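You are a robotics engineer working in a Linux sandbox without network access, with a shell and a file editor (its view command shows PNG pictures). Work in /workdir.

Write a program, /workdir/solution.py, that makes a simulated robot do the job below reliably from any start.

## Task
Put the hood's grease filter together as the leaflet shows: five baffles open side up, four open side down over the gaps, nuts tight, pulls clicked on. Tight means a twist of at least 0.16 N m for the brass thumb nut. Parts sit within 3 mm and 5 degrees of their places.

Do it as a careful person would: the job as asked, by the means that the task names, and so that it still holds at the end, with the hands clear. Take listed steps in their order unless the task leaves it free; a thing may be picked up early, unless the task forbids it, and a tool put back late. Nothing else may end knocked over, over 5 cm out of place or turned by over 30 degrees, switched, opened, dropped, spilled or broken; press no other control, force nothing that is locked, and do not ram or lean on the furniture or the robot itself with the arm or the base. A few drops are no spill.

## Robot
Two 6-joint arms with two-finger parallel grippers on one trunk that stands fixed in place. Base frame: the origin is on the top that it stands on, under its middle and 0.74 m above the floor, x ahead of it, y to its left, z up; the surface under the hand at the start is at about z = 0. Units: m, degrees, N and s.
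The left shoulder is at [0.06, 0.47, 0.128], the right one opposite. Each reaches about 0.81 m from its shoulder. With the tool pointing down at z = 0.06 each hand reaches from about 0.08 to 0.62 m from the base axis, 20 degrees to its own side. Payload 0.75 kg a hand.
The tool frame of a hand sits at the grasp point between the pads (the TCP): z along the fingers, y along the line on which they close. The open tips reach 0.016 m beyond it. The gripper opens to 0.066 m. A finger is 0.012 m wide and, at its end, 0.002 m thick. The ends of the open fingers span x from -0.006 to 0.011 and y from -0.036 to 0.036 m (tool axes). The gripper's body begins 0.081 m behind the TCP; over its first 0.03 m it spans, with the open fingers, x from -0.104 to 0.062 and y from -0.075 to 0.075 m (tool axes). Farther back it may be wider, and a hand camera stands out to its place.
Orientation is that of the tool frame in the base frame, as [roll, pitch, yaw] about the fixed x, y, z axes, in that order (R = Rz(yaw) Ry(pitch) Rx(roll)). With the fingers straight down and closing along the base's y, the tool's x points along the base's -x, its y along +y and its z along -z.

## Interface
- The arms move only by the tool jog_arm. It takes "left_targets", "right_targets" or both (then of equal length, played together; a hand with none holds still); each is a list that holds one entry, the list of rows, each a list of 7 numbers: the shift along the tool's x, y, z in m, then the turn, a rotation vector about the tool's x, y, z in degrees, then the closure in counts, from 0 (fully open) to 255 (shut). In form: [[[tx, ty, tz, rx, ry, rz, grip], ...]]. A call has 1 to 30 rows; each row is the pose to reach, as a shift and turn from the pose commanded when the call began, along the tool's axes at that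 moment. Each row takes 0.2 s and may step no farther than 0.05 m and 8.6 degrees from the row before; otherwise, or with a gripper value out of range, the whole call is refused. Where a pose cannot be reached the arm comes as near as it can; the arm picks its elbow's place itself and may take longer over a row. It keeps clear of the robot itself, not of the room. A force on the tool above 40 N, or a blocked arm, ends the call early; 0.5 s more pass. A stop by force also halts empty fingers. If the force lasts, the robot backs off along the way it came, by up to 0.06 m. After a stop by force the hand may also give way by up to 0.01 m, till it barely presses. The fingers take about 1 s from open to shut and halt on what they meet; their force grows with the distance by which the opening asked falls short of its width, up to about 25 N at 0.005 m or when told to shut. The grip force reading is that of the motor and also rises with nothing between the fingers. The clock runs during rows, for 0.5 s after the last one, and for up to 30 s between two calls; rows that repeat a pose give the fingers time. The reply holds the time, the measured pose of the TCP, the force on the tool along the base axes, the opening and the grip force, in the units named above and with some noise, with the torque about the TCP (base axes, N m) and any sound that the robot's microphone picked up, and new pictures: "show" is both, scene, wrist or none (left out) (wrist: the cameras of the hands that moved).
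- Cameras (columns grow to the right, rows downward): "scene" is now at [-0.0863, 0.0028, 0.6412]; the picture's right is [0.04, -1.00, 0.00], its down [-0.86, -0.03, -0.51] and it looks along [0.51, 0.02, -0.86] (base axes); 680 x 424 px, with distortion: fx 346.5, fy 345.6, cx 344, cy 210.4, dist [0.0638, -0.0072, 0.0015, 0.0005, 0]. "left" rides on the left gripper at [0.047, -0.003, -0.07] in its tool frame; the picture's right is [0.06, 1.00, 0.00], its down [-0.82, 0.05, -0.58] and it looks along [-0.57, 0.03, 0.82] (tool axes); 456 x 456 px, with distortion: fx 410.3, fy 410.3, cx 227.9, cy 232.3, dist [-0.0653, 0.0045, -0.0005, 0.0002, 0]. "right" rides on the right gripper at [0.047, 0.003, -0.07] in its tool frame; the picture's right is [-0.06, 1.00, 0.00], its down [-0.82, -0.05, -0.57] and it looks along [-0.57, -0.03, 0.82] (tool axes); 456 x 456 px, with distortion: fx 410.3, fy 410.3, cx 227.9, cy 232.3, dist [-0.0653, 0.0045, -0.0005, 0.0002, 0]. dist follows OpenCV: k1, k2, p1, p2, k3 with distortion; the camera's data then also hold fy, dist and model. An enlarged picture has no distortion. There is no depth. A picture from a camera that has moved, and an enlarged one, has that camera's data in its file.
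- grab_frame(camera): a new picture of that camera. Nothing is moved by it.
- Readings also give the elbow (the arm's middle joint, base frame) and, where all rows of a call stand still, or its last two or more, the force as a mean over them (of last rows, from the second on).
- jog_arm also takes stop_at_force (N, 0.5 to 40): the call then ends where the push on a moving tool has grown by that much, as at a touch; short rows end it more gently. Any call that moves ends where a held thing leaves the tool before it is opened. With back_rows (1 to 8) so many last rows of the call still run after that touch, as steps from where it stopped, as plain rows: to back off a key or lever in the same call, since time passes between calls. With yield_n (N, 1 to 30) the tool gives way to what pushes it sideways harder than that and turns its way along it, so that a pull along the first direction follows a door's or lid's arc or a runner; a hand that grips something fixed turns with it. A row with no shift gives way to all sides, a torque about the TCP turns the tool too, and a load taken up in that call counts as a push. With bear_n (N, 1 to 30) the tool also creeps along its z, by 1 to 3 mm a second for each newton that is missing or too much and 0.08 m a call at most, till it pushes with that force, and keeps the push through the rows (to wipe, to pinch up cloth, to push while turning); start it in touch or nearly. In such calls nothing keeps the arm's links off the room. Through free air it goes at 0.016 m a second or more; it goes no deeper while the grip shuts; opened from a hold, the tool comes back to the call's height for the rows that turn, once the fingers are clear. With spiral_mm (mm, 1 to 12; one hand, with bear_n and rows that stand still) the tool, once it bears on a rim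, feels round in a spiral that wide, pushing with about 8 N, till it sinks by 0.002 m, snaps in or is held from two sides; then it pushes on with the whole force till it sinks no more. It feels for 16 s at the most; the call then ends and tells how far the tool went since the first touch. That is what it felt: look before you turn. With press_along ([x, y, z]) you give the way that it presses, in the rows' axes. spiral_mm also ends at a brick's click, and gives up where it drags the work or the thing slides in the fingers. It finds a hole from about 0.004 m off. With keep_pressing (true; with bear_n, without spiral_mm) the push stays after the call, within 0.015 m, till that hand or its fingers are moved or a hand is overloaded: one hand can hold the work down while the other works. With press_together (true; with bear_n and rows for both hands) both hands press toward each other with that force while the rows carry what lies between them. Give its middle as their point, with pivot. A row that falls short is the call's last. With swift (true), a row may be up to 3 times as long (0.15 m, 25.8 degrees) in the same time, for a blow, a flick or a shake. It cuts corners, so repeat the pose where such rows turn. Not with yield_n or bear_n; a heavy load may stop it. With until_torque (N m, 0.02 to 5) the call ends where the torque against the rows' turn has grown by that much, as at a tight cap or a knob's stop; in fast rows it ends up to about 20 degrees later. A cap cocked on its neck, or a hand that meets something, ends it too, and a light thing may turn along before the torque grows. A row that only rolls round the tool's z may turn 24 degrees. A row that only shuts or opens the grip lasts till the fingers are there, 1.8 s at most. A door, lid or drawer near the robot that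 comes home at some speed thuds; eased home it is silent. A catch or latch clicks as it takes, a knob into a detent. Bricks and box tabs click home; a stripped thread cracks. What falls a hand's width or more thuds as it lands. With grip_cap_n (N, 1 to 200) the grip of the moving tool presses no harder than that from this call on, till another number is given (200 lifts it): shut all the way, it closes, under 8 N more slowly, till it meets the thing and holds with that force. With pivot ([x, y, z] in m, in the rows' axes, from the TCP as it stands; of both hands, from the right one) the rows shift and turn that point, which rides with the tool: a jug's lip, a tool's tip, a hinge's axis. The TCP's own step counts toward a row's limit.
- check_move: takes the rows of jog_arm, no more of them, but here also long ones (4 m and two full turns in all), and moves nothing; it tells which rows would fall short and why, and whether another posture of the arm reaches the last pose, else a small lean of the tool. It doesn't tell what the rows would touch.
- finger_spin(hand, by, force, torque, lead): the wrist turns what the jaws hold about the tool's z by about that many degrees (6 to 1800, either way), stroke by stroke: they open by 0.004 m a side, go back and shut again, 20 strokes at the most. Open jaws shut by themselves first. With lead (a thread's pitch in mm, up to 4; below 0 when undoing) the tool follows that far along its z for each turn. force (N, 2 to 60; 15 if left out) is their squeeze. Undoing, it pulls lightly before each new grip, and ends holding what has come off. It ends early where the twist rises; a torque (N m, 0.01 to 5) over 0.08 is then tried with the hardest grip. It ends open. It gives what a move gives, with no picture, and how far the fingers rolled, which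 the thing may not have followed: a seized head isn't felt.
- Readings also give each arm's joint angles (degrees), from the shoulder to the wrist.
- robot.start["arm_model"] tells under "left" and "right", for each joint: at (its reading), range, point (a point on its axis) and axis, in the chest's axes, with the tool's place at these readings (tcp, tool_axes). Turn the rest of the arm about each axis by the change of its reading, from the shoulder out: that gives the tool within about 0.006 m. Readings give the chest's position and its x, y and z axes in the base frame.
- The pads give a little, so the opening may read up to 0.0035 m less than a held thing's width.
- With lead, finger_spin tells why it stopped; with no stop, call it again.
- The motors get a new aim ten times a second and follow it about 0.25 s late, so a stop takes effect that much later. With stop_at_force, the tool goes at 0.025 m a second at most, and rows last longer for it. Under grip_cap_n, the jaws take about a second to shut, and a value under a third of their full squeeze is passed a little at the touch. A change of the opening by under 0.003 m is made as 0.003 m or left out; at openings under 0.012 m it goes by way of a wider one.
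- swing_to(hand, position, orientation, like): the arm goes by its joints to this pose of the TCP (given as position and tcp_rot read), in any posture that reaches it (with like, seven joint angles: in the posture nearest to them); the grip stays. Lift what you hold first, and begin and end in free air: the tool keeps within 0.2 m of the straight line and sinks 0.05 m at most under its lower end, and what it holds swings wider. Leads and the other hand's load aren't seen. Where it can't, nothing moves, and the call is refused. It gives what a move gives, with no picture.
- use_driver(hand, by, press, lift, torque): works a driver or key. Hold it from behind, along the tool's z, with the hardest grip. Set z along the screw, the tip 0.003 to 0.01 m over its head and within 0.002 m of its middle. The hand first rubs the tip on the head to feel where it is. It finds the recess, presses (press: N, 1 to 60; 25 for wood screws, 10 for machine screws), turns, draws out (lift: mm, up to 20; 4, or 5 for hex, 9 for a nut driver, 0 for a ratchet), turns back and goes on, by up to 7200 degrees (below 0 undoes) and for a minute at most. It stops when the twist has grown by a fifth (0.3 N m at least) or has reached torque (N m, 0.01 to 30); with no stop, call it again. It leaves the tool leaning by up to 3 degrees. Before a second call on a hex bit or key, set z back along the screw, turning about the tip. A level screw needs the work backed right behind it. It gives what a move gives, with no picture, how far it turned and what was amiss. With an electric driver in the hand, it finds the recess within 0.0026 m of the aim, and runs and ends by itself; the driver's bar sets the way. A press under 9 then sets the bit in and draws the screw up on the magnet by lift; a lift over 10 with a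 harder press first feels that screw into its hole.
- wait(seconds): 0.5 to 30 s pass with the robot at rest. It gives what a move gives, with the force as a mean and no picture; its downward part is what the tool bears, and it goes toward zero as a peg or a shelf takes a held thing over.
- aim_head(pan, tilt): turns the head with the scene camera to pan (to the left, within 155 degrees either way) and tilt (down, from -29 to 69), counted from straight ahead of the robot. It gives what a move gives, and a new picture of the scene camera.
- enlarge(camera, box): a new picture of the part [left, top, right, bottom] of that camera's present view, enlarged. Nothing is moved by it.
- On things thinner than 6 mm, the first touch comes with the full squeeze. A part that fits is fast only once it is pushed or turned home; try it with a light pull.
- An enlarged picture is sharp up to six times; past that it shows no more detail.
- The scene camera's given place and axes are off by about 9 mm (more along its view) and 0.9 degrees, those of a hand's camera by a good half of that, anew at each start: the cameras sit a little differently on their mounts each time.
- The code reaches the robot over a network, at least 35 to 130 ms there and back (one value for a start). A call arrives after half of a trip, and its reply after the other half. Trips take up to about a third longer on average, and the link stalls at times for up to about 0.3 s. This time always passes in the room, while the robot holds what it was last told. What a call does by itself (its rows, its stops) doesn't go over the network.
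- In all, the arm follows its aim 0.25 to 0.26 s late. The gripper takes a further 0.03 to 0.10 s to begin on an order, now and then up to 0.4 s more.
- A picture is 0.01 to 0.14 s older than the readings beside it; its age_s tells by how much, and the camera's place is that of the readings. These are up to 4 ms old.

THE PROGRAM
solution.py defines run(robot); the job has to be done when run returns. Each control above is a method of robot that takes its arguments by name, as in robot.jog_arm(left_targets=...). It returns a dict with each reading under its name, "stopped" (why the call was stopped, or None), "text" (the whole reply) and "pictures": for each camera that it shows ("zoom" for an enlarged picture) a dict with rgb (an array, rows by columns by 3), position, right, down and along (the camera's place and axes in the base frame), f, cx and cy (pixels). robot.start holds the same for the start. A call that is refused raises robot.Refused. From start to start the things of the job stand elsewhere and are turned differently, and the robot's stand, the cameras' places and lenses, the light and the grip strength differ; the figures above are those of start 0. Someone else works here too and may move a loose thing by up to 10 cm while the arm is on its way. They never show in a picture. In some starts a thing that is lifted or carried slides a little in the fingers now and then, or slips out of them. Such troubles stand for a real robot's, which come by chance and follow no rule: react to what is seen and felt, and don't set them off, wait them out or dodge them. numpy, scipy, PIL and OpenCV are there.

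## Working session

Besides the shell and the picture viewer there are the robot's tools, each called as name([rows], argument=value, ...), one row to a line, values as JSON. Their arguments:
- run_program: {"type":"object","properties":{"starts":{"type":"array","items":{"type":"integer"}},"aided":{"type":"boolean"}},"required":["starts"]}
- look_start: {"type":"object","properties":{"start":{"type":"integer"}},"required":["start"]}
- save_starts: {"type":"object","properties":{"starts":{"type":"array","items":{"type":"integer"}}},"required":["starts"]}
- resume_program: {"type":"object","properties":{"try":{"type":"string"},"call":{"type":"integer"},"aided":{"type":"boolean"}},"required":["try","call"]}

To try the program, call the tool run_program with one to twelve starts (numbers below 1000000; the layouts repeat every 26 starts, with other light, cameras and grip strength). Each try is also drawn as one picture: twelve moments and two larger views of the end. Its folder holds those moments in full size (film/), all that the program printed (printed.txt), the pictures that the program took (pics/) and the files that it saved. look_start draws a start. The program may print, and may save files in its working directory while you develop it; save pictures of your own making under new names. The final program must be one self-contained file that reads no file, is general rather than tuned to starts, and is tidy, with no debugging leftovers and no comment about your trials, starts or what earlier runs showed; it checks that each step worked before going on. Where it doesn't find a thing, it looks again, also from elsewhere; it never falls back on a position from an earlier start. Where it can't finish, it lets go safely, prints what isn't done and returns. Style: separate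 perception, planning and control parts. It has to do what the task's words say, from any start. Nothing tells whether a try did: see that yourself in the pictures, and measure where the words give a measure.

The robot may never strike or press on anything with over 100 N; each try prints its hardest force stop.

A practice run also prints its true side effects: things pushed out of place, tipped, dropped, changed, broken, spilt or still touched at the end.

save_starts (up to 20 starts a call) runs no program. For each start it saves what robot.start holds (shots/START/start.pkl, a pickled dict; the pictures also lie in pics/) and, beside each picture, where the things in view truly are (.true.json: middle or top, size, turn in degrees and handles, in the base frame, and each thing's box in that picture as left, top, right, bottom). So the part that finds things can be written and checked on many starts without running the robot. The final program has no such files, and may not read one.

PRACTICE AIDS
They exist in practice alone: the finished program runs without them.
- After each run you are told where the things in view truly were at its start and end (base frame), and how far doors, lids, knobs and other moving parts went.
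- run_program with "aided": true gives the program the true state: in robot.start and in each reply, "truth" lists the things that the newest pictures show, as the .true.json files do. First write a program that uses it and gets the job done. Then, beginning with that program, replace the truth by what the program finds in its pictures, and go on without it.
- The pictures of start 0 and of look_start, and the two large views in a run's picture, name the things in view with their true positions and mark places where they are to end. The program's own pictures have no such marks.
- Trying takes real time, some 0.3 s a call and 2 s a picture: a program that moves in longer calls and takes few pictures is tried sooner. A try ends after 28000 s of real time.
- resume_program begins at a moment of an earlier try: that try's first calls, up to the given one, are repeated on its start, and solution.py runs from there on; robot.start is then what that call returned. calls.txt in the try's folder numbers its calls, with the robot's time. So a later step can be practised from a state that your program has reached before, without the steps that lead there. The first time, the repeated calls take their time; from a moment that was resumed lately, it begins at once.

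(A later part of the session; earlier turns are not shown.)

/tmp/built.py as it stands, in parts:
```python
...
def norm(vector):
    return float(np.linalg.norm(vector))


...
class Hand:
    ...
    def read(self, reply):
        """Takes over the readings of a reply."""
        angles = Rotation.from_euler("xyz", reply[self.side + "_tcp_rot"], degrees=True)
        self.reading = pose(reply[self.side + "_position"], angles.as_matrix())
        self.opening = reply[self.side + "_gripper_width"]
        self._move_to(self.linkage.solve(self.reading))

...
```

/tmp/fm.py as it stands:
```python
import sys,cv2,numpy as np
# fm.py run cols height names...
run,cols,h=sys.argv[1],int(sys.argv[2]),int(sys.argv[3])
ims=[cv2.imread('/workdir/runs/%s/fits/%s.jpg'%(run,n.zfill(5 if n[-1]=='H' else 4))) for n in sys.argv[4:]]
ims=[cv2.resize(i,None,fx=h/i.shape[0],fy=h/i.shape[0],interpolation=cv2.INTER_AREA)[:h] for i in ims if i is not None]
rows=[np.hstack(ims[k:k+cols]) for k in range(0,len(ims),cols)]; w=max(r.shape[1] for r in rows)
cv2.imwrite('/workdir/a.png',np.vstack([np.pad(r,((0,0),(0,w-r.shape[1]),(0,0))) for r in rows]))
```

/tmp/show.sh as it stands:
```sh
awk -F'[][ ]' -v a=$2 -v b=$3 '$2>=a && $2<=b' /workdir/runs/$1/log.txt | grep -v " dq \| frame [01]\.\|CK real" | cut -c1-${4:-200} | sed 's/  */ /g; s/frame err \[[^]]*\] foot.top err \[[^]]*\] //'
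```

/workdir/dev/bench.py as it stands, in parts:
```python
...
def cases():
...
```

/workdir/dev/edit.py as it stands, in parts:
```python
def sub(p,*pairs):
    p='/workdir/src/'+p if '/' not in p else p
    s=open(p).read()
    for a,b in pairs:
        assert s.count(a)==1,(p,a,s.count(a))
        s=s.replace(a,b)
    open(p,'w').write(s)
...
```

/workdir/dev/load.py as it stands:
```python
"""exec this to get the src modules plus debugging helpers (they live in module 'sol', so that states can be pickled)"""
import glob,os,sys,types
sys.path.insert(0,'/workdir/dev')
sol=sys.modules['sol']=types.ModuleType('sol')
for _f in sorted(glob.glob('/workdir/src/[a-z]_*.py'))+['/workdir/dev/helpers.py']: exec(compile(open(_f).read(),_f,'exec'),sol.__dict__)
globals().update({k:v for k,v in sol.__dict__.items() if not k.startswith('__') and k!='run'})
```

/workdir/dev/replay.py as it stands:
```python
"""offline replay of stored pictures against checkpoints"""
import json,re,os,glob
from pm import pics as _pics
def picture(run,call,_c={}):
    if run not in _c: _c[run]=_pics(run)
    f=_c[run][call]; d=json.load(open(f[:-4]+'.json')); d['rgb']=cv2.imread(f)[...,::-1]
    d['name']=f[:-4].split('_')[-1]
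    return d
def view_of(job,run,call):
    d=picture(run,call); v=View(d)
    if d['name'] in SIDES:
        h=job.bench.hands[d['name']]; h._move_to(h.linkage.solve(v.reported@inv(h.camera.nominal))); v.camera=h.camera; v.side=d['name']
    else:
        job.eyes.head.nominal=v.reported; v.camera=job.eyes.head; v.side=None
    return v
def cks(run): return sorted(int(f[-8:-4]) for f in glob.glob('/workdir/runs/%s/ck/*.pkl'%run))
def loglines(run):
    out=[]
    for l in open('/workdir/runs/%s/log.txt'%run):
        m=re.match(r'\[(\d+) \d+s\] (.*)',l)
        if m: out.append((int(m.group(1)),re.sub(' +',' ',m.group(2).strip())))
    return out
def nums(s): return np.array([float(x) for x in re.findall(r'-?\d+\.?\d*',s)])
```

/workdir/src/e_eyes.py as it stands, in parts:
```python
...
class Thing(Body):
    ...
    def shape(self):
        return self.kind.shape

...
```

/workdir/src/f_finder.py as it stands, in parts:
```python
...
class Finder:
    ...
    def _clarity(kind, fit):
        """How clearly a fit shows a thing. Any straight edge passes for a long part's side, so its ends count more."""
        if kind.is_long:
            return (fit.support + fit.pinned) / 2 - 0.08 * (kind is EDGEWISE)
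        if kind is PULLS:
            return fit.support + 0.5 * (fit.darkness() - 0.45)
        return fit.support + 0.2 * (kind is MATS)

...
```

```bash
cd /workdir; sh /tmp/show.sh 039_start196 44 74 150 | grep -v "slid\|misfit\|cands" | grep -i "baffle"; grep PICK runs/039_start196/log.txt | head -9 | cut -c1-140;  sh /tmp/show.sh 039_start190 325 345 170 | grep -v "slid\|misfit\|cands" | cut -c1-170
```

```text
[52 108s] try baffle (321 -178 16.0 yaw 0.0 tilt 0.0)
[52 108s] ok H baffle 0.71/p0.90 ext 130 u 0.8 [ 8.2 0.9 0.2 -0. -0. 0.3] of 0.71/42 0.57/16 0.55/15 (#0)
[53 108s] try baffle (484 -281 30.0 yaw 90.0 tilt 0.5)
[53 108s] NO H baffle 0.82/p0.62 ext 82 u 4.1 [ -0.4 12.6 -17.5 20.9 -0.2 0.2] of 0.44/3 0.46/5 0.34/-6 0.72/21 0.82/24 0.36/-6 0.39/-2 0.41/
[53 108s] try baffle (474 -277 16.0 yaw 89.0 tilt 0.0)
[53 108s] NO H baffle 0.71/p0.00 ext 50 u 3.1 [-1.2 0.6 -4.8 20.9 1. -0.2] of 0.45/4 0.50/8 0.44/1 0.43/2 0.56/3 0.71/10 0.47/4 0.51/6 0.41/-7 
[54 108s] try baffle (485 -204 29.0 yaw 90.0 tilt 0.5)
[54 108s] NO H baffle 0.52/p0.43 ext 96 u 2.6 [ -0.4 3.1 -15.4 0.8 0.9 -2.7] of 0.42/1 0.44/4 0.36/-3 0.37/-1 0.54/4 0.52/8 0.38/-3 0.43/4 
[55 108s] try baffle (333 -290 16.0 yaw 0.0 tilt 0.0)
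[55 108s] ok H baffle 0.87/p0.89 ext 92 u 0.8 [-3.6 -1. -0.2 -0. 0.1 -0.2] of 0.47/12 0.48/12 0.87/45 (#2)
[56 108s] try baffle (321 -121 16.0 yaw 0.0 tilt 0.0)
[56 108s] ok H baffle 0.83/p0.91 ext 105 u 0.9 [ 7.2 -0.1 -0.2 0. 0. -0.3] of 0.48/12 0.49/14 0.83/46 (#2)
[58 122s] try baffle (480 436 28.0 yaw 90.0 tilt 0.4)
[58 122s] ok H baffle 0.81/p0.80 ext 58 u 4.2 [ -0.7 -12.8 17.4 22. -0.4 0.3] of 0.45/2 0.43/2 0.24/-12 0.48/-5 0.56/7 0.30/-13 0.40/-0 0.53
[59 122s] try baffle (317 343 16.0 yaw 0.0 tilt 0.0)
[59 122s] ok H baffle 0.85/p0.84 ext 93 u 0.7 [ 8.2 3.1 0. -0. 0. -0.5] of 0.53/18 0.52/17 0.85/43 (#2)
[61 128s] try baffle (323 -233 16.0 yaw 0.0 tilt 0.0)
[61 128s] ok H baffle 0.86/p0.91 ext 92 u 0.8 [ 7.1 0.6 -0.1 0. 0. -0.3] of 0.44/8 0.43/7 0.86/44 (#2)
[62 128s] try baffle (315 285 16.0 yaw 0.0 tilt 0.0)
[62 128s] ok H baffle 0.79/p0.82 ext 123 u 0.9 [11.5 0.3 -0.3 -0. 0. 0.5] of 0.79/50 0.63/21 0.57/15 (#0)
[64 133s] try baffle (324 457 16.0 yaw 0.0 tilt 0.0)
[64 133s] ok H baffle 0.85/p0.85 ext 97 u 0.3 [-0.5 1.3 0. 0. 0. -0.5] of 0.54/19 0.55/21 0.85/46 (#2)
[65 133s] try baffle (314 402 16.0 yaw 0.0 tilt 0.0)
[65 133s] ok H baffle 0.72/p0.89 ext 126 u 1.0 [10.4 -3.6 -0.2 0. 0. 0.4] of 0.72/43 0.61/22 0.62/22 (#0)
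[73 143s] thing baffle (328 -177 16.1 yaw 0.4 tilt 0.0)
[73 143s] thing baffle (329 -289 16.1 yaw 0.3 tilt 180.0)
[73 143s] thing baffle (328 -121 16.1 yaw 0.4 tilt 180.0)
[73 143s] thing baffle (451 353 21.5 yaw 90.1 tilt 130.1)
[73 143s] thing baffle (324 340 16.0 yaw 0.5 tilt 180.0)
[73 143s] thing baffle (329 -233 16.1 yaw 0.3 tilt 180.0)
[73 143s] thing baffle (325 286 15.9 yaw 0.6 tilt 0.0)
[73 143s] thing baffle (323 455 16.0 yaw 0.5 tilt 180.0)
[73 143s] thing baffle (323 397 15.9 yaw 0.5 tilt 0.0)
[85 174s] PICK lower baffle play 14 [0. 0.] left (327 399 16.0 yaw 0.6 tilt 0.0) grip [ 4.  0. 13.  0. -0.  0.] 3.1s
[114 222s] PICK lower baffle play 14 [  0. -48.] left (328 283 16.0 yaw 0.6 tilt 0.0) grip [ 4.  0. 13.  0. -0.  0.] 1.5s
[119 233s] PICK lower baffle play 14 [  0. -48.] left (357 279 16.3 yaw 0.4 tilt 0.3) grip [ 4.  0. 13.  0. -0.  0.] 2.1s
[145 270s] PICK lower baffle play 14 [  0. -96.] right (332 -182 16.1 yaw 0.3 tilt 0.0) grip [ 4.  0. 13. -0. -0. -0.] 1.4s
[170 313s] PICK lower baffle play 14 [ 0. 48.] right (332 -295 16.1 yaw -179.8 tilt 180.0) grip [ 11.   0. -13.  -0. 180.  -0.] 1.5s
[211 378s] PICK lower baffle play 14 [ 0. 96.] right (331 -239 16.3 yaw -179.8 tilt 180.0) grip [ 11.   0. -13.  -0. 180.   0.] 1.8s
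[248 449s] PICK upper baffle play 14 [ 0. 72.] left (330 456 16.1 yaw -179.7 tilt 180.0) grip [ -4.   0. -13.   0. 180.   0.] 0.9s
[283 495s] PICK upper baffle play 14 [ 0. 24.] left (330 339 16.3 yaw -179.7 tilt 180.0) grip [ -4.  -0. -13.   0. 180.   0.] 0.7s
[306 525s] PICK upper baffle play 14 [  0. -72.] right (331 -127 16.4 yaw -179.8 tilt 180.0) grip [ -4.   0. -13.   0. 180.   0.] 0.8s
[325 585s] ok w baffle 0.88/p0.00 ext 28 u 0.3 [-0. 0. 0. -0. -0. 0.] of 0.88/14 0.90/8 (#0)
[325 585s] TRUTH baffle err [-0.9 0.5 -0.2] true rel [ 0. -72. 17.] yaw 89.0 -91.0 tilt 180
[326 587s] open r 40 -> 40.6 [-0. 1. 2.] [-0.2 -0.1 0.5 0. -0. -0. ]
[329 589s] ok w baffle 0.90/p0.99 ext 42 u 1.3 [-0.4 0.6 -0.2 0. -0.1 0.1] of 0.90/20 (#0)
[329 589s] ok H baffle 0.80/p0.99 ext 29 u 0.5 [-0.1 0.1 0. 0. 0. 0. ] of 0.80/12 (#0)
[329 589s] ok w baffle 0.85/p0.00 ext 26 u 0.9 [-0. 1. 3. 0.3 -1.8 0.4] of 0.85/12 (#0)
[329 589s] ok H baffle 0.73/p0.00 ext 17 u 0.7 [-0. -0.1 0.2 -0.9 -0.2 -0.1] of 0.73/5 (#0)
[329 589s] ok H baffle 0.80/p0.90 ext 43 u 0.6 [-1. 0.7 1.7 -1.1 0. -0.2] of 0.80/17 (#0)
[329 589s] ok w baffle 0.82/p0.00 ext 28 u 0.6 [-0.5 -0.2 -0.4 -0.1 -0.7 0.1] of 0.82/12 (#0)
[329 589s] TRUTH baffle err [0.1 0.6 0.1] true rel [ 0. -72. 17.] yaw 89.0 -91.0 tilt 180
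[329 589s] PICK clamp bar play 14 [-121. 0.] right (494 -248 19.6 yaw 89.9 tilt 0.6) grip [-8. 0. 13.5 -0. -0. 0. ] 0.3s
[331 595s] try clamp bar (494 -248 19.6 yaw 89.9 tilt 0.6)
[331 595s] NO w bar 0.53/p0.56 ext 34 u 2.1 [ 1.3 -8.5 1.9 -0.1 0.6 0.4] of 0.53/2 0.52/2 (#0)
[331 595s] SETBACK the clamp bar isn't where it was
[336 604s] ok H nut 0.92 ext 87 u 0.4 [-0. 0. -0. 0.2 0.3 0. ] of 0.92/47 (#0)
[338 604s] try clamp bar (493 -251 19.0 yaw 90.0 tilt 0.6)
[338 604s] ok H bar 0.97/p0.91 ext 71 u 0.1 [ 1.8 -0.3 0.1 -0.1 -0.1 -0. ] of 0.97/42 (#0)
[338 604s] PICK clamp bar play 14 [121. 0.] left (490 398 17.2 yaw -89.1 tilt 0.4) grip [-10.4 -0. 14. -0. -10. 0. ] 0.3s
[341 613s] try clamp bar (490 398 17.2 yaw -89.1 tilt 0.4)
[341 613s] ok w bar 0.97/p0.99 ext 31 u 1.4 [-3.1 -4.7 4.1 -0. -0.1 -0.4] of 0.97/17 (#0)
[343 616s] ok w bar 0.97/p0.98 ext 34 u 0.5 [ 0.1 -0. -0.1 0. -0.2 -0. ] of 0.97/20 (#0)
[345 619s] open l 0 -> 35.3 [ 2. 1. 10.] [-0.1 0.9 -1. 0.2 0.3 0.1]
```

```bash
cd /workdir; ls runs/039_start196/pics | sed -n 1,400p | grep "^05[0-9]" | head; python3 /tmp/fm.py 039_start196 2 560 58H 53H; cp a.png /tmp/a1.png;  python3 /tmp/fm.py 039_start190 2 560 331 338H; python3 -c "
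import cv2,numpy as np
a=cv2.imread('/tmp/a1.png');b=cv2.imread('/workdir/a.png');w=max(a.shape[1],b.shape[1])
cv2.imwrite('/workdir/a.png',np.vstack([np.pad(x,((0,0),(0,w-x.shape[1]),(0,0))) for x in (a,b)]))"; sed -n 15,140p src/b_models.py
```

```text
050_zoom.json
050_zoom.png
051_zoom.json
051_zoom.png
052_zoom.json
052_zoom.png
053_zoom.json
053_zoom.png
055_scene.json
055_scene.png
            y, foot = 24 * k, 21.7 if k % 2 else 4
            yield np.vstack([box((s * 99, s * 106.7), (y - 2.75, y + 2.75), (foot, 25)),
                             box((s * 100.5, s * 106.7), (y - 1.2, y + 1.2), (28.1,))])
            if k % 2:
                yield box((s * 91, s * 106.7), (y - 5.8, y + 5.8), (4, foot))


def baffle_solids():
    """A baffle with its open side up: two walls and a web with a notch in each end."""
    yield box((-97.3, 97.3), (-3.3, 3.3), (-7, -6))
    for s in (1, -1):
        yield box((-105, 105), (s * 15, s * 16), (-7, 7))
        yield box((-105, 105), (s * 3.3, s * 15), (-7, -6))


FRAME = Shape(frame_solids())
BAFFLE = Shape(baffle_solids())
BAFFLE_ON_SIDE = Shape(carry(turn(X, math.pi / 2), solid) for solid in baffle_solids())
BAR = Shape([box((-144, 144), (-18, 18), (-3, 3))],
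            holes=[(x, 0, 3 * face, 3.35, face) for x in (-100, 100) for face in (1, -1)])
NUT = Shape([lathe([(12.7, -3.2), (12.7, 5.5), (11.75, 6.5)]), lathe([(8, -6.5), (8, -3.2)])],
            holes=[(0, 0, 6.5, 3.2, 1), (0, 0, -6.5, 3.2, -1)])
PULL = Shape([lathe([(12.3, 1), (12.3, 9.5), (10, 12.3), (7, 13.6), (3, 14)]), lathe([(5.7, -3), (5.7, 1)]),
              lathe([(7.8, -14), (7.8, -8), (5.7, -3)])])
LEAFLET = Shape([[(x, y, z) for y in (-210, 210) for x, z in ((0, 0), (102, 279), (104, 0))]], step=6)
BACKDROP = Shape([[(x, y, z) for y in (-222, 222) for x, z in ((-10, 0), (95, 290), (170, 290), (170, 0))],
                  box((165, 400), (-900, 900), (0, 900))], step=300)
MAT = Shape([box((-152, 152), (-149, 149), (0, 8.7)), box((-146.5, 146.5), (-143.5, 143.5), (0, 9))], step=4)
BAR_RESTS = Shape([box((x - 7, x + 7), (-23, 23), (-12, -3)) for x in (-60, 60)], step=50)

HOUSING, CAMERA_MOUNT = box((-32, 32), (-75, 75), (-115, -81)), box((32, 62), (-15, 15), (-110, -58))
GRIPPER = Shape([HOUSING, CAMERA_MOUNT, box((-104, -32), (-25, 25), (-111, -81)),
                 box((-126, -32), (-25, 25), (-150, -111)), box((-35, 35), (-35, 35), (-235, -115))], step=12)
LINK = Shape([box((-32, 32), (-28, 28), (0, 300))], step=30)
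ARM_BASE = Shape([np.vstack([box((-103, 103), (-43, 43), (0, 12)), box((-43, 43), (-103, 103), (0, 12))]),
                  lathe([(70, 0), (70, 170)], sides=12), box((-205, 0), (-70, 70), (0, 70))], step=100)
HEAD_POLE = Shape([lathe([(55, 0), (55, 700)], sides=12)], step=300)
FINGER_TIP = 18 * MM
FINGER_MIDDLE = 4 * MM
PINCH = np.array([FINGER_MIDDLE, 0, FINGER_TIP - 6 * MM])
FULL_OPENING = 66 * MM


@functools.cache
def fingers(opening_mm):
    sections = ((18, (-1.3, 9.2), (0, 1.5)), (-50, (-25.5, 25), (6.8, 25)), (-81, (-25.5, 28), (10, 34)))
    return Shape([[(x, s * (opening_mm / 2 + y), z) for z, xs, ys in sections for x in xs for y in ys]
                  for s in (1, -1)], step=8)


@functools.cache
def finger_faces(opening_mm):
    """The outlines of the fingers' inner faces, which the hand's own camera sees."""
    corners = ((-1.3, -0.1, 16), (9.2, -0.1, 16), (20.3, 7, -50), (-25.5, 6.7, -50))
    return Shape([[(x, s * (opening_mm / 2 + y), z) for x, y, z in corners] for s in (1, -1)])


@functools.cache
def hand_probes(opening_mm):
    """Points all over the fingers and the gripper; those near the fingertips lie closer together."""
    fine = fingers(opening_mm).skin(4 * MM)
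    return np.vstack([fine[fine[:, 2] > -28 * MM], fingers(opening_mm).skin(20 * MM), GRIPPER.skin(25 * MM)])


HAND_CORNERS = np.vstack([HOUSING * MM, CAMERA_MOUNT * MM, fingers(40).corners])


class Kind:
    """A sort of thing: its shape, the turns that leave it unchanged, how it can lie, and how it can be held.

    The first two `rests` are the likely ones; it is put down in one of the `lays`.
    A grip is the tool's pose in the part's axes; the fingers close along the part's y, over `width`.
    `ends` are the points by which a misfit is measured, and `outlines` the rectangles that it shows from above.
    """

    def __init__(self, name, count, shape, symmetries, rests, ends, outlines=(), width=0.0, mass=0.0, grips=(),
                 lays=(np.eye(4),)):
        self.name, self.count, self.shape, self.width, self.mass = name, count, shape, width * MM, mass
        self.symmetries, self.rests, self.grips, self.lays = np.array(symmetries), rests, np.array(grips), lays
        self.ends, self.outlines = np.array(ends) * MM, np.array(outlines) * MM
        self.is_round, self.is_long = not outlines, bool(outlines and mass)

    def resting(self, rest, x, y, level, yaw=0.0):
        """The pose in which it lies in this way on a level surface."""
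        return flat(x, y, level - carry(rest, self.shape.corners)[:, 2].min(), yaw) @ rest


def grip_at(x, z, depth, approach_deg):
    """The grip whose fingertips reach `depth` beyond a point of the part (mm), coming from that far off its z."""
    return (shift(x * MM, 0, z * MM) @ turn(Y, math.pi + approach_deg * DEG)
            @ shift(-FINGER_MIDDLE, 0, depth * MM - FINGER_TIP))


def both_ends(x):
    return [(-x, 0, 0), (x, 0, 0)]


UPRIGHT, INVERTED = np.eye(4), turn(X, math.pi)
SPINS = [turn(Z, k * 15 * DEG) for k in range(24)]
HALF_TURNS = SPINS[::12]
LEANS, ALL_ROUND = range(-30, 31, 10), np.arange(-180, 180, 7.5)

FRAMES = Kind("frame", 1, FRAME, [UPRIGHT], [UPRIGHT], both_ends(121), [(272, 288), (213.4, 252.4)], width=36.5,
              grips=[flat(-117.7 * MM, y * MM, 0, yaw * DEG) @ grip_at(0, 23, 6, lean)
                     for y in (-48, 0, 48) for yaw in (90, -90) for lean in LEANS])
MATS = Kind("mat", 2, MAT, HALF_TURNS, [UPRIGHT], both_ends(150), [(304, 298)])
LEAFLETS = Kind("leaflet", 1, LEAFLET, [UPRIGHT], [UPRIGHT], both_ends(50), [(104, 420)])
ROLLS = [turn(X, angle * DEG) for angle in (0, 180, 28, -28, 152, -152)]
BAFFLES = Kind("baffle", 9, BAFFLE, HALF_TURNS, ROLLS, both_ends(105), [(210, 32)], width=32, mass=0.05, lays=ROLLS[:2],
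               grips=[grip_at(x, 0, 5, side + lean) for side in (0, 180) for x in range(-75, 76, 15) for lean in LEANS])
# A baffle that has fallen on its side is taken across its height and put down leaning, so that it settles on its web.
EDGEWISE = Kind("baffle", 0, BAFFLE_ON_SIDE, [UPRIGHT, turn(Y, math.pi)], ROLLS, both_ends(105), [(210, 14)], width=14,
                mass=0.05, lays=[spin @ turn(X, -30 * DEG) for spin in HALF_TURNS],
                grips=[s @ grip_at(x, 16, 11, lean) for s in HALF_TURNS for x in range(-45, 46, 15) for lean in LEANS])
BARS = Kind("clamp bar", 2, BAR, HALF_TURNS + [s @ INVERTED for s in HALF_TURNS], [UPRIGHT], both_ends(100),
            [(288, 36)], width=36, mass=0.15,
            grips=[grip_at(x, 0, 4.5, lean) for x in (-36, -12, 12, 36) for lean in LEANS])
LEANING, LYING = ([spin @ turn(Y, tilt * DEG) for spin in SPINS[::3]] for tilt in (55, 90))
NUTS = Kind("thumb nut", 4, NUT, SPINS, [UPRIGHT, INVERTED, *LEANING, *LYING], [(0, 0, -6.5)], width=25, mass=0.03,
            grips=[grip_at(0, 0.5, 5, approach) for approach in ALL_ROUND])
PULLS = Kind("pull", 2, PULL, SPINS, [UPRIGHT, INVERTED, *LYING], [(0, 0, -14)], width=24, mass=0.01,
             grips=[grip_at(0, 5, 7, approach) for approach in ALL_ROUND])
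KINDS = (FRAMES, LEAFLETS, BARS, MATS, BAFFLES, NUTS, PULLS)


class Seat:
```

View /workdir/a.png

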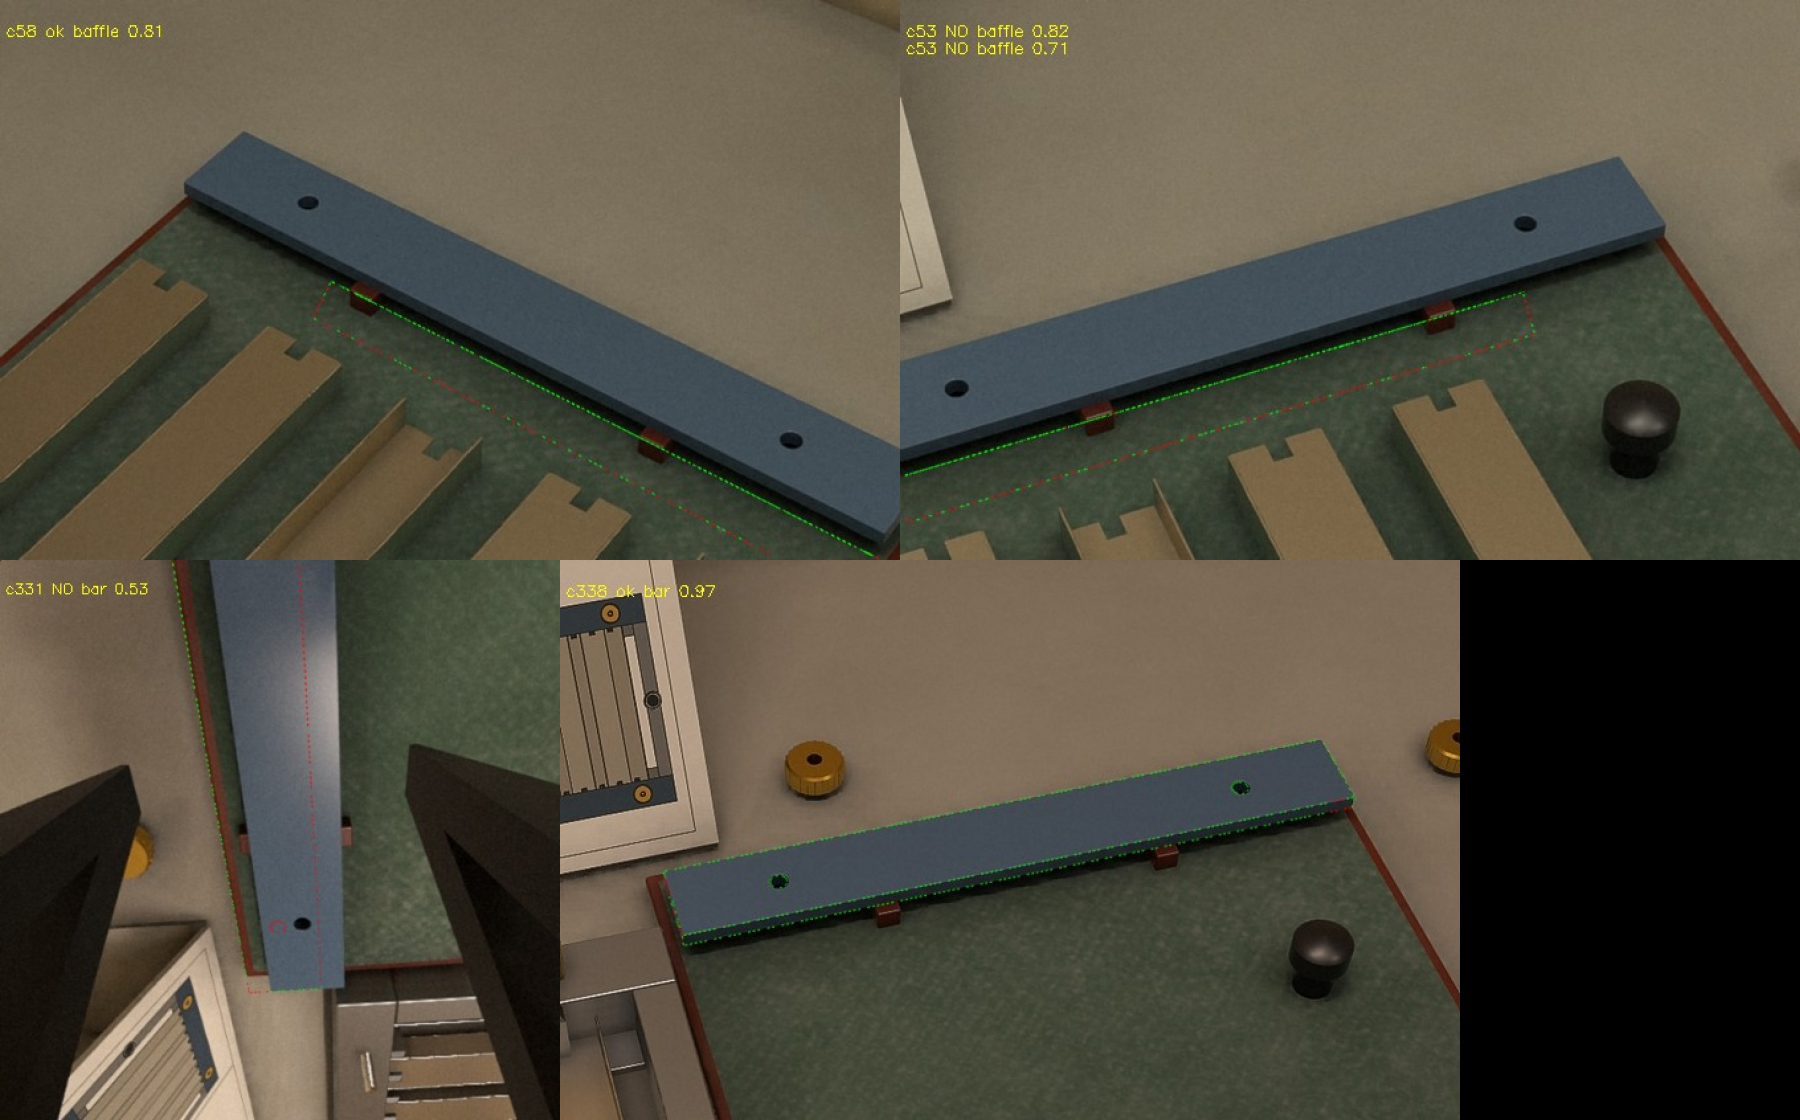

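```bash
cd /workdir/dev; cat > /tmp/x.py <<'EOF'
from edit import *
sub('f_finder.py',('''        if kind.is_long:
            return (fit.support + fit.pinned) / 2 - 0.08 * (kind is EDGEWISE)
''','''        if kind.is_long:
            far_fetched = 0.06 * max(0.0, norm(fit.unknowns) - 2.5) + 0.08 * (kind is EDGEWISE)
            return (fit.support + fit.pinned) / 2 - far_fetched
'''))
EOF
PYTHONPATH=. python3 /tmp/x.py; export OMP_NUM_THREADS=1 OPENBLAS_NUM_THREADS=1; python3 - <<'EOF'
exec(open('/workdir/dev/bench.py').read().split("if __name__")[0])
C=cases(); L=[n for n,c in enumerate(C) if c[3] in('baffle','bar')]; print(L); print([(n,c[0]) for n,c in enumerate(C) if c[0].startswith('039')])
open('/tmp/l0','w').write(' '.join(map(str,L[::2]))); open('/tmp/l1','w').write(' '.join(map(str,L[1::2])))
EOF
(timeout 500 python3 bench.py $(cat /tmp/l0) > /tmp/o1.txt 2>&1 &); timeout 500 python3 bench.py $(cat /tmp/l1) 2>&1 | cut -c1-200; sleep 15; cat /tmp/o1.txt | cut -c1-200
```

```text
[0, 3, 5, 6, 7, 10, 11, 12, 13, 14, 19, 20, 21, 29, 30, 31, 32, 33, 34, 35, 36, 37, 38, 39, 40, 41, 42, 43, 44, 45, 46]
[(46, '039_start184'), (67, '039_start184'), (68, '039_start190'), (69, '039_start193'), (70, '039_start196'), (71, '039_start202'), (72, '039_start207')]
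3 035_start121 391 baffle views 3 2s (329 -247 16.2 yaw 0.0 tilt 180.0)
6 037_start131 347 baffle views 4 3s (343 91 16.1 yaw -2.0 tilt 180.0) err [ 0. -2.  0.] tilt 180/180 ok
10 037_start134 268 baffle views 4 2s (280 -343 16.1 yaw -0.4 tilt 180.0) err [ 0. -1.  0.] tilt 180/180 ok
12 037_start134 339 baffle views 3 2s (280 -352 16.1 yaw -1.8 tilt 180.0) err [ 1. -1.  0.] tilt 180/180 ok
14 037_start134 375 baffle views 4 2s (318 -286 16.0 yaw -1.1 tilt 180.0) err [ 1. -1.  0.] tilt 180/180 ok
20 037_start137 247 baffle views 1 0s
29 037_start139 150 baffle views 5 3s (387 441 7.1 yaw 16.1 tilt 0.0) err [0. 3. 0.] tilt 0/0 ok
31 037_start139 278 baffle views 3 2s (331 144 16.1 yaw -0.5 tilt 180.0) err [1. 2. 0.] tilt 180/180 ok
33 037_start141 148 baffle views 6 3s (291 -179 16.0 yaw 1.3 tilt 0.0) err [ 2. -0.  0.] tilt 0/0 ok
35 037_start141 277 baffle views 4 3s (276 47 32.8 yaw -7.1 tilt 4.2) err [ 1. -0.  1.] tilt 4/5 ok
37 037_start141 348 baffle views 5 3s (331 455 16.0 yaw -0.3 tilt 180.0) err [2. 0. 0.] tilt 180/180 ok
39 037_start141 409 baffle views 4 4s (392 264 23.8 yaw -10.2 tilt 4.6) err [ 2.  0. -0.] tilt 5/5 ok
41 037_start142 98 baffle views 7 4s (330 396 16.0 yaw 0.3 tilt 0.0) err [ 0.  0. -0.] tilt 0/0 ok
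43 037_start142 273 baffle views 10 13s (279 88 28.9 yaw -5.5 tilt 3.2) err [ 1.  1. -3.] tilt 3/4 ok
45 037_start155 191 baffle views 4 4s (254 -140 27.2 yaw -10.5 tilt 152.9) err [-5. -2.  4.] tilt 153/152 ok
0 035_start116 145 baffle views 21 40s E(377 280 30.9 yaw 3.0 tilt 4.5)
5 037_start131 182 baffle views 4 2s (333 307 16.1 yaw -0.8 tilt 180.0) err [ 3. -1.  0.] tilt 180/180 ok
7 037_start131 451 bar views 4 2s (496 -459 18.1 yaw 89.6 tilt 0.7) err [ 3. -4. -3.] tilt 1/0 ok
11 037_start134 324 baffle views 3 2s (281 260 16.1 yaw -1.2 tilt 180.0) err [1. 0. 0.] tilt 180/180 ok
13 037_start134 356 baffle views 5 3s (312 190 16.1 yaw -0.1 tilt 180.0) err [ 2. -1.  0.] tilt 180/180 ok
```

```bash
cd /workdir/dev; sleep 45; tail -n +6 /tmp/o1.txt | cut -c1-200; export OMP_NUM_THREADS=1 OPENBLAS_NUM_THREADS=1; (timeout 300 python3 bench.py 69 -s > /tmp/o2.txt 2>&1 &); timeout 300 python3 bench.py 70 -s 2>&1 | cut -c1-200; sleep 20; cat /tmp/o2.txt | cut -c1-200
```

```text
19 037_start137 124 baffle views 25 36s MISSING
21 037_start137 345 baffle views 18 27s (374 110 32.0 yaw -3.7 tilt 164.4) err [ 0. -3.  7.] tilt 164/173 ok
30 037_start139 173 baffle views 3 3s (231 50 21.0 yaw -25.7 tilt 14.4) err [ 1.  2. -1.] tilt 14/15 ok
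     NO 0.56 baffle 0.68/0.56 e88 m18 l6 (456 426 16.1 yaw 88.2 tilt 130.1)
70 039_start196 survey views 31 73s [] [] [' nut(211 -395 10.0 yaw -147.9 tilt 56.3)']
```

```bash
cd /workdir/dev; sleep 20; export OMP_NUM_THREADS=1 OPENBLAS_NUM_THREADS=1;  timeout 300 python3 bench.py 19 -s 2>&1 | cut -c1-200; cat /tmp/o2.txt | cut -c1-200;  tail -n +9 /tmp/o1.txt | cut -c1-200; python3 - <<'EOF'
import json
for c,ts in map(json.loads,open('/workdir/runs/037_start137/truth.jsonl')):
    if 124<c<135: print(c,[t for t in ts if 'baffle' in t[0] and t[3] not in (0,180)])
EOF
```

```text
     NO 0.59 baffle 0.73/0.45 e79 m25 l6 (353 -106 37.3 yaw -8.7 tilt 21.4)
     NO 0.62 baffle 0.64/0.60 e75 m18 l8 (349 -105 36.4 yaw -8.7 tilt 21.0)
19 037_start137 124 baffle views 25 35s MISSING
     NO 0.79 baffle 0.74/0.85 e127 m45 l29 (327 281 15.8 yaw 0.0 tilt 0.0)
     NO 0.79 baffle 0.73/0.85 e125 m43 l33 (289 -173 16.1 yaw 1.7 tilt 0.0)
     NO 0.72 baffle 0.67/0.76 e104 m30 l6 (289 -173 16.1 yaw 1.7 tilt 0.0)
     NO 0.53 baffle 0.53/0.52 e99 m12 l1 (-41 -740 6.8 yaw 0.1 tilt 0.0)
     NO 0.52 baffle 0.46/0.58 e97 m6 l1 (343 746 6.6 yaw 0.3 tilt 179.9)
     ok 0.79 baffle 0.73/0.85 e125 m43 l33 (289 -173 16.1 yaw 1.7 tilt 0.0)
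69 039_start193 survey views 64 123s ['(290 -172 16.1 yaw 1.8 tilt 0.0) err [-0.  6.  0.] tilt 0/0 ok'] [] []
32 037_start139 336 baffle views 5 6s (351 -208 25.7 yaw -0.7 tilt 173.3) err [1. 2. 1.] tilt 173/173 ok
34 037_start141 209 baffle views 4 6s (289 65 24.9 yaw -5.3 tilt 10.6) err [-1.  1. -7.] tilt 11/4 ok
36 037_start141 332 baffle views 5 9s (333 512 16.1 yaw 0.2 tilt 180.0) err [1. 1. 0.] tilt 180/180 ok
38 037_start141 365 baffle views 4 4s (329 341 16.1 yaw 0.2 tilt 180.0) err [2. 0. 0.] tilt 180/180 ok
40 037_start141 452 baffle views 25 51s MISSING
42 037_start142 197 baffle views 4 3s (330 -130 16.1 yaw -0.2 tilt 180.0) err [0. 0. 0.] tilt 180/180 ok
44 037_start155 122 baffle views 6 3s (332 392 16.0 yaw -0.4 tilt 0.0) err [ 2. -4. -0.] tilt 0/0 ok
46 039_start184 476 bar views 2 1s (452 56 30.9 yaw 90.9 tilt 0.0) err [ 3. -2. -0.] tilt 0/0 ok
128 [['filter baffle', [359.0, -104.0, 30.0], -102.0, 27]]
129 [['filter baffle', [359.0, -104.0, 30.0], -102.0, 27]]
130 [['filter baffle', [359.0, -104.0, 30.0], -102.0, 27]]
131 [['filter baffle', [359.0, -104.0, 30.0], -102.0, 27]]
132 [['filter baffle', [359.0, -104.0, 30.0], -102.0, 27]]
133 [['filter baffle', [359.0, -104.0, 30.0], -102.0, 27]]
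134 [['filter baffle', [359.0, -104.0, 30.0], -102.0, 27]]
```

```bash
cd /workdir/dev; export OMP_NUM_THREADS=1 OPENBLAS_NUM_THREADS=1; sed 's/S.append((r\[0\].merit,\x27%s%s/S.append((r[0].merit,\x27u%.1f \x27%norm(r[0].unknowns)+\x27%s%s/' bench.py > /tmp/bench2.py; (timeout 300 python3 /tmp/bench2.py 19 21 -s > /tmp/o2.txt 2>&1 &) ; timeout 300 python3 /tmp/bench2.py 40 0 -s 2>&1 | cut -c1-200; cat /tmp/o2.txt | cut -c1-200; python3 - <<'EOF'
import json
for c,ts in map(json.loads,open('/workdir/runs/037_start141/truth.jsonl')):
    if 452<c<460: print(c,[t for t in ts if 'baffle' in t[0] and t[3] not in (0,180)])
EOF
```

```text
     NO 0.57 u2.4 baffle 0.65/0.49 e106 m25 l12 (372 268 25.8 yaw 4.8 tilt 41.7)
     NO 0.55 u1.9 baffle 0.67/0.43 e116 m31 l13 (368 284 20.5 yaw 3.8 tilt 39.9)
     NO 0.58 u2.0 baffle 0.68/0.48 e115 m32 l16 (368 284 21.7 yaw 3.7 tilt 40.1)
     NO 0.51 u1.9 baffle 0.50/0.52 e89 m8 l5 (323 500 36.4 yaw 0.3 tilt 35.6)
     NO 0.79 u1.4 Ebaffle 0.85/0.90 e109 m50 l21 (379 281 27.7 yaw 3.4 tilt 3.8)
0 035_start116 145 baffle views 21 37s E(377 280 30.9 yaw 3.0 tilt 4.5)
     NO 0.58 u2.2 baffle 0.53/0.62 e50 m4 l-1 (337 169 29.7 yaw -0.3 tilt 161.1)
40 037_start141 452 baffle views 25 30s MISSING
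     NO 0.59 u1.9 baffle 0.73/0.45 e79 m25 l6 (353 -106 37.3 yaw -8.7 tilt 21.4)
     NO 0.62 u1.2 baffle 0.64/0.60 e75 m18 l8 (349 -105 36.4 yaw -8.7 tilt 21.0)
19 037_start137 124 baffle views 25 33s MISSING
     NO 0.76 u2.0 baffle 0.77/0.74 e67 m24 l2 (371 110 36.3 yaw -3.4 tilt 165.0)
     NO 0.79 u1.4 baffle 0.81/0.77 e48 m19 l0 (374 110 32.0 yaw -3.7 tilt 164.4)
     ok 0.79 u1.4 baffle 0.81/0.77 e48 m19 l0 (374 110 32.0 yaw -3.7 tilt 164.4)
21 037_start137 345 baffle views 18 27s (374 110 32.0 yaw -3.7 tilt 164.4) err [ 0. -3.  7.] tilt 164/173 ok
455 [['filter baffle', [390.0, 264.0, 24.0], -100.0, 5], ['filter baffle', [348.0, 174.0, 35.0], 90.0, 160]]
456 [['filter baffle', [390.0, 264.0, 24.0], -100.0, 5], ['filter baffle', [348.0, 174.0, 35.0], 90.0, 160]]
457 [['filter baffle', [390.0, 264.0, 24.0], -100.0, 5], ['filter baffle', [348.0, 174.0, 35.0], 90.0, 160]]
458 [['filter baffle', [390.0, 264.0, 24.0], -100.0, 5], ['filter baffle', [348.0, 174.0, 35.0], 90.0, 160]]
459 [['filter baffle', [390.0, 264.0, 24.0], -100.0, 5], ['filter baffle', [348.0, 174.0, 35.0], 90.0, 160]]
```

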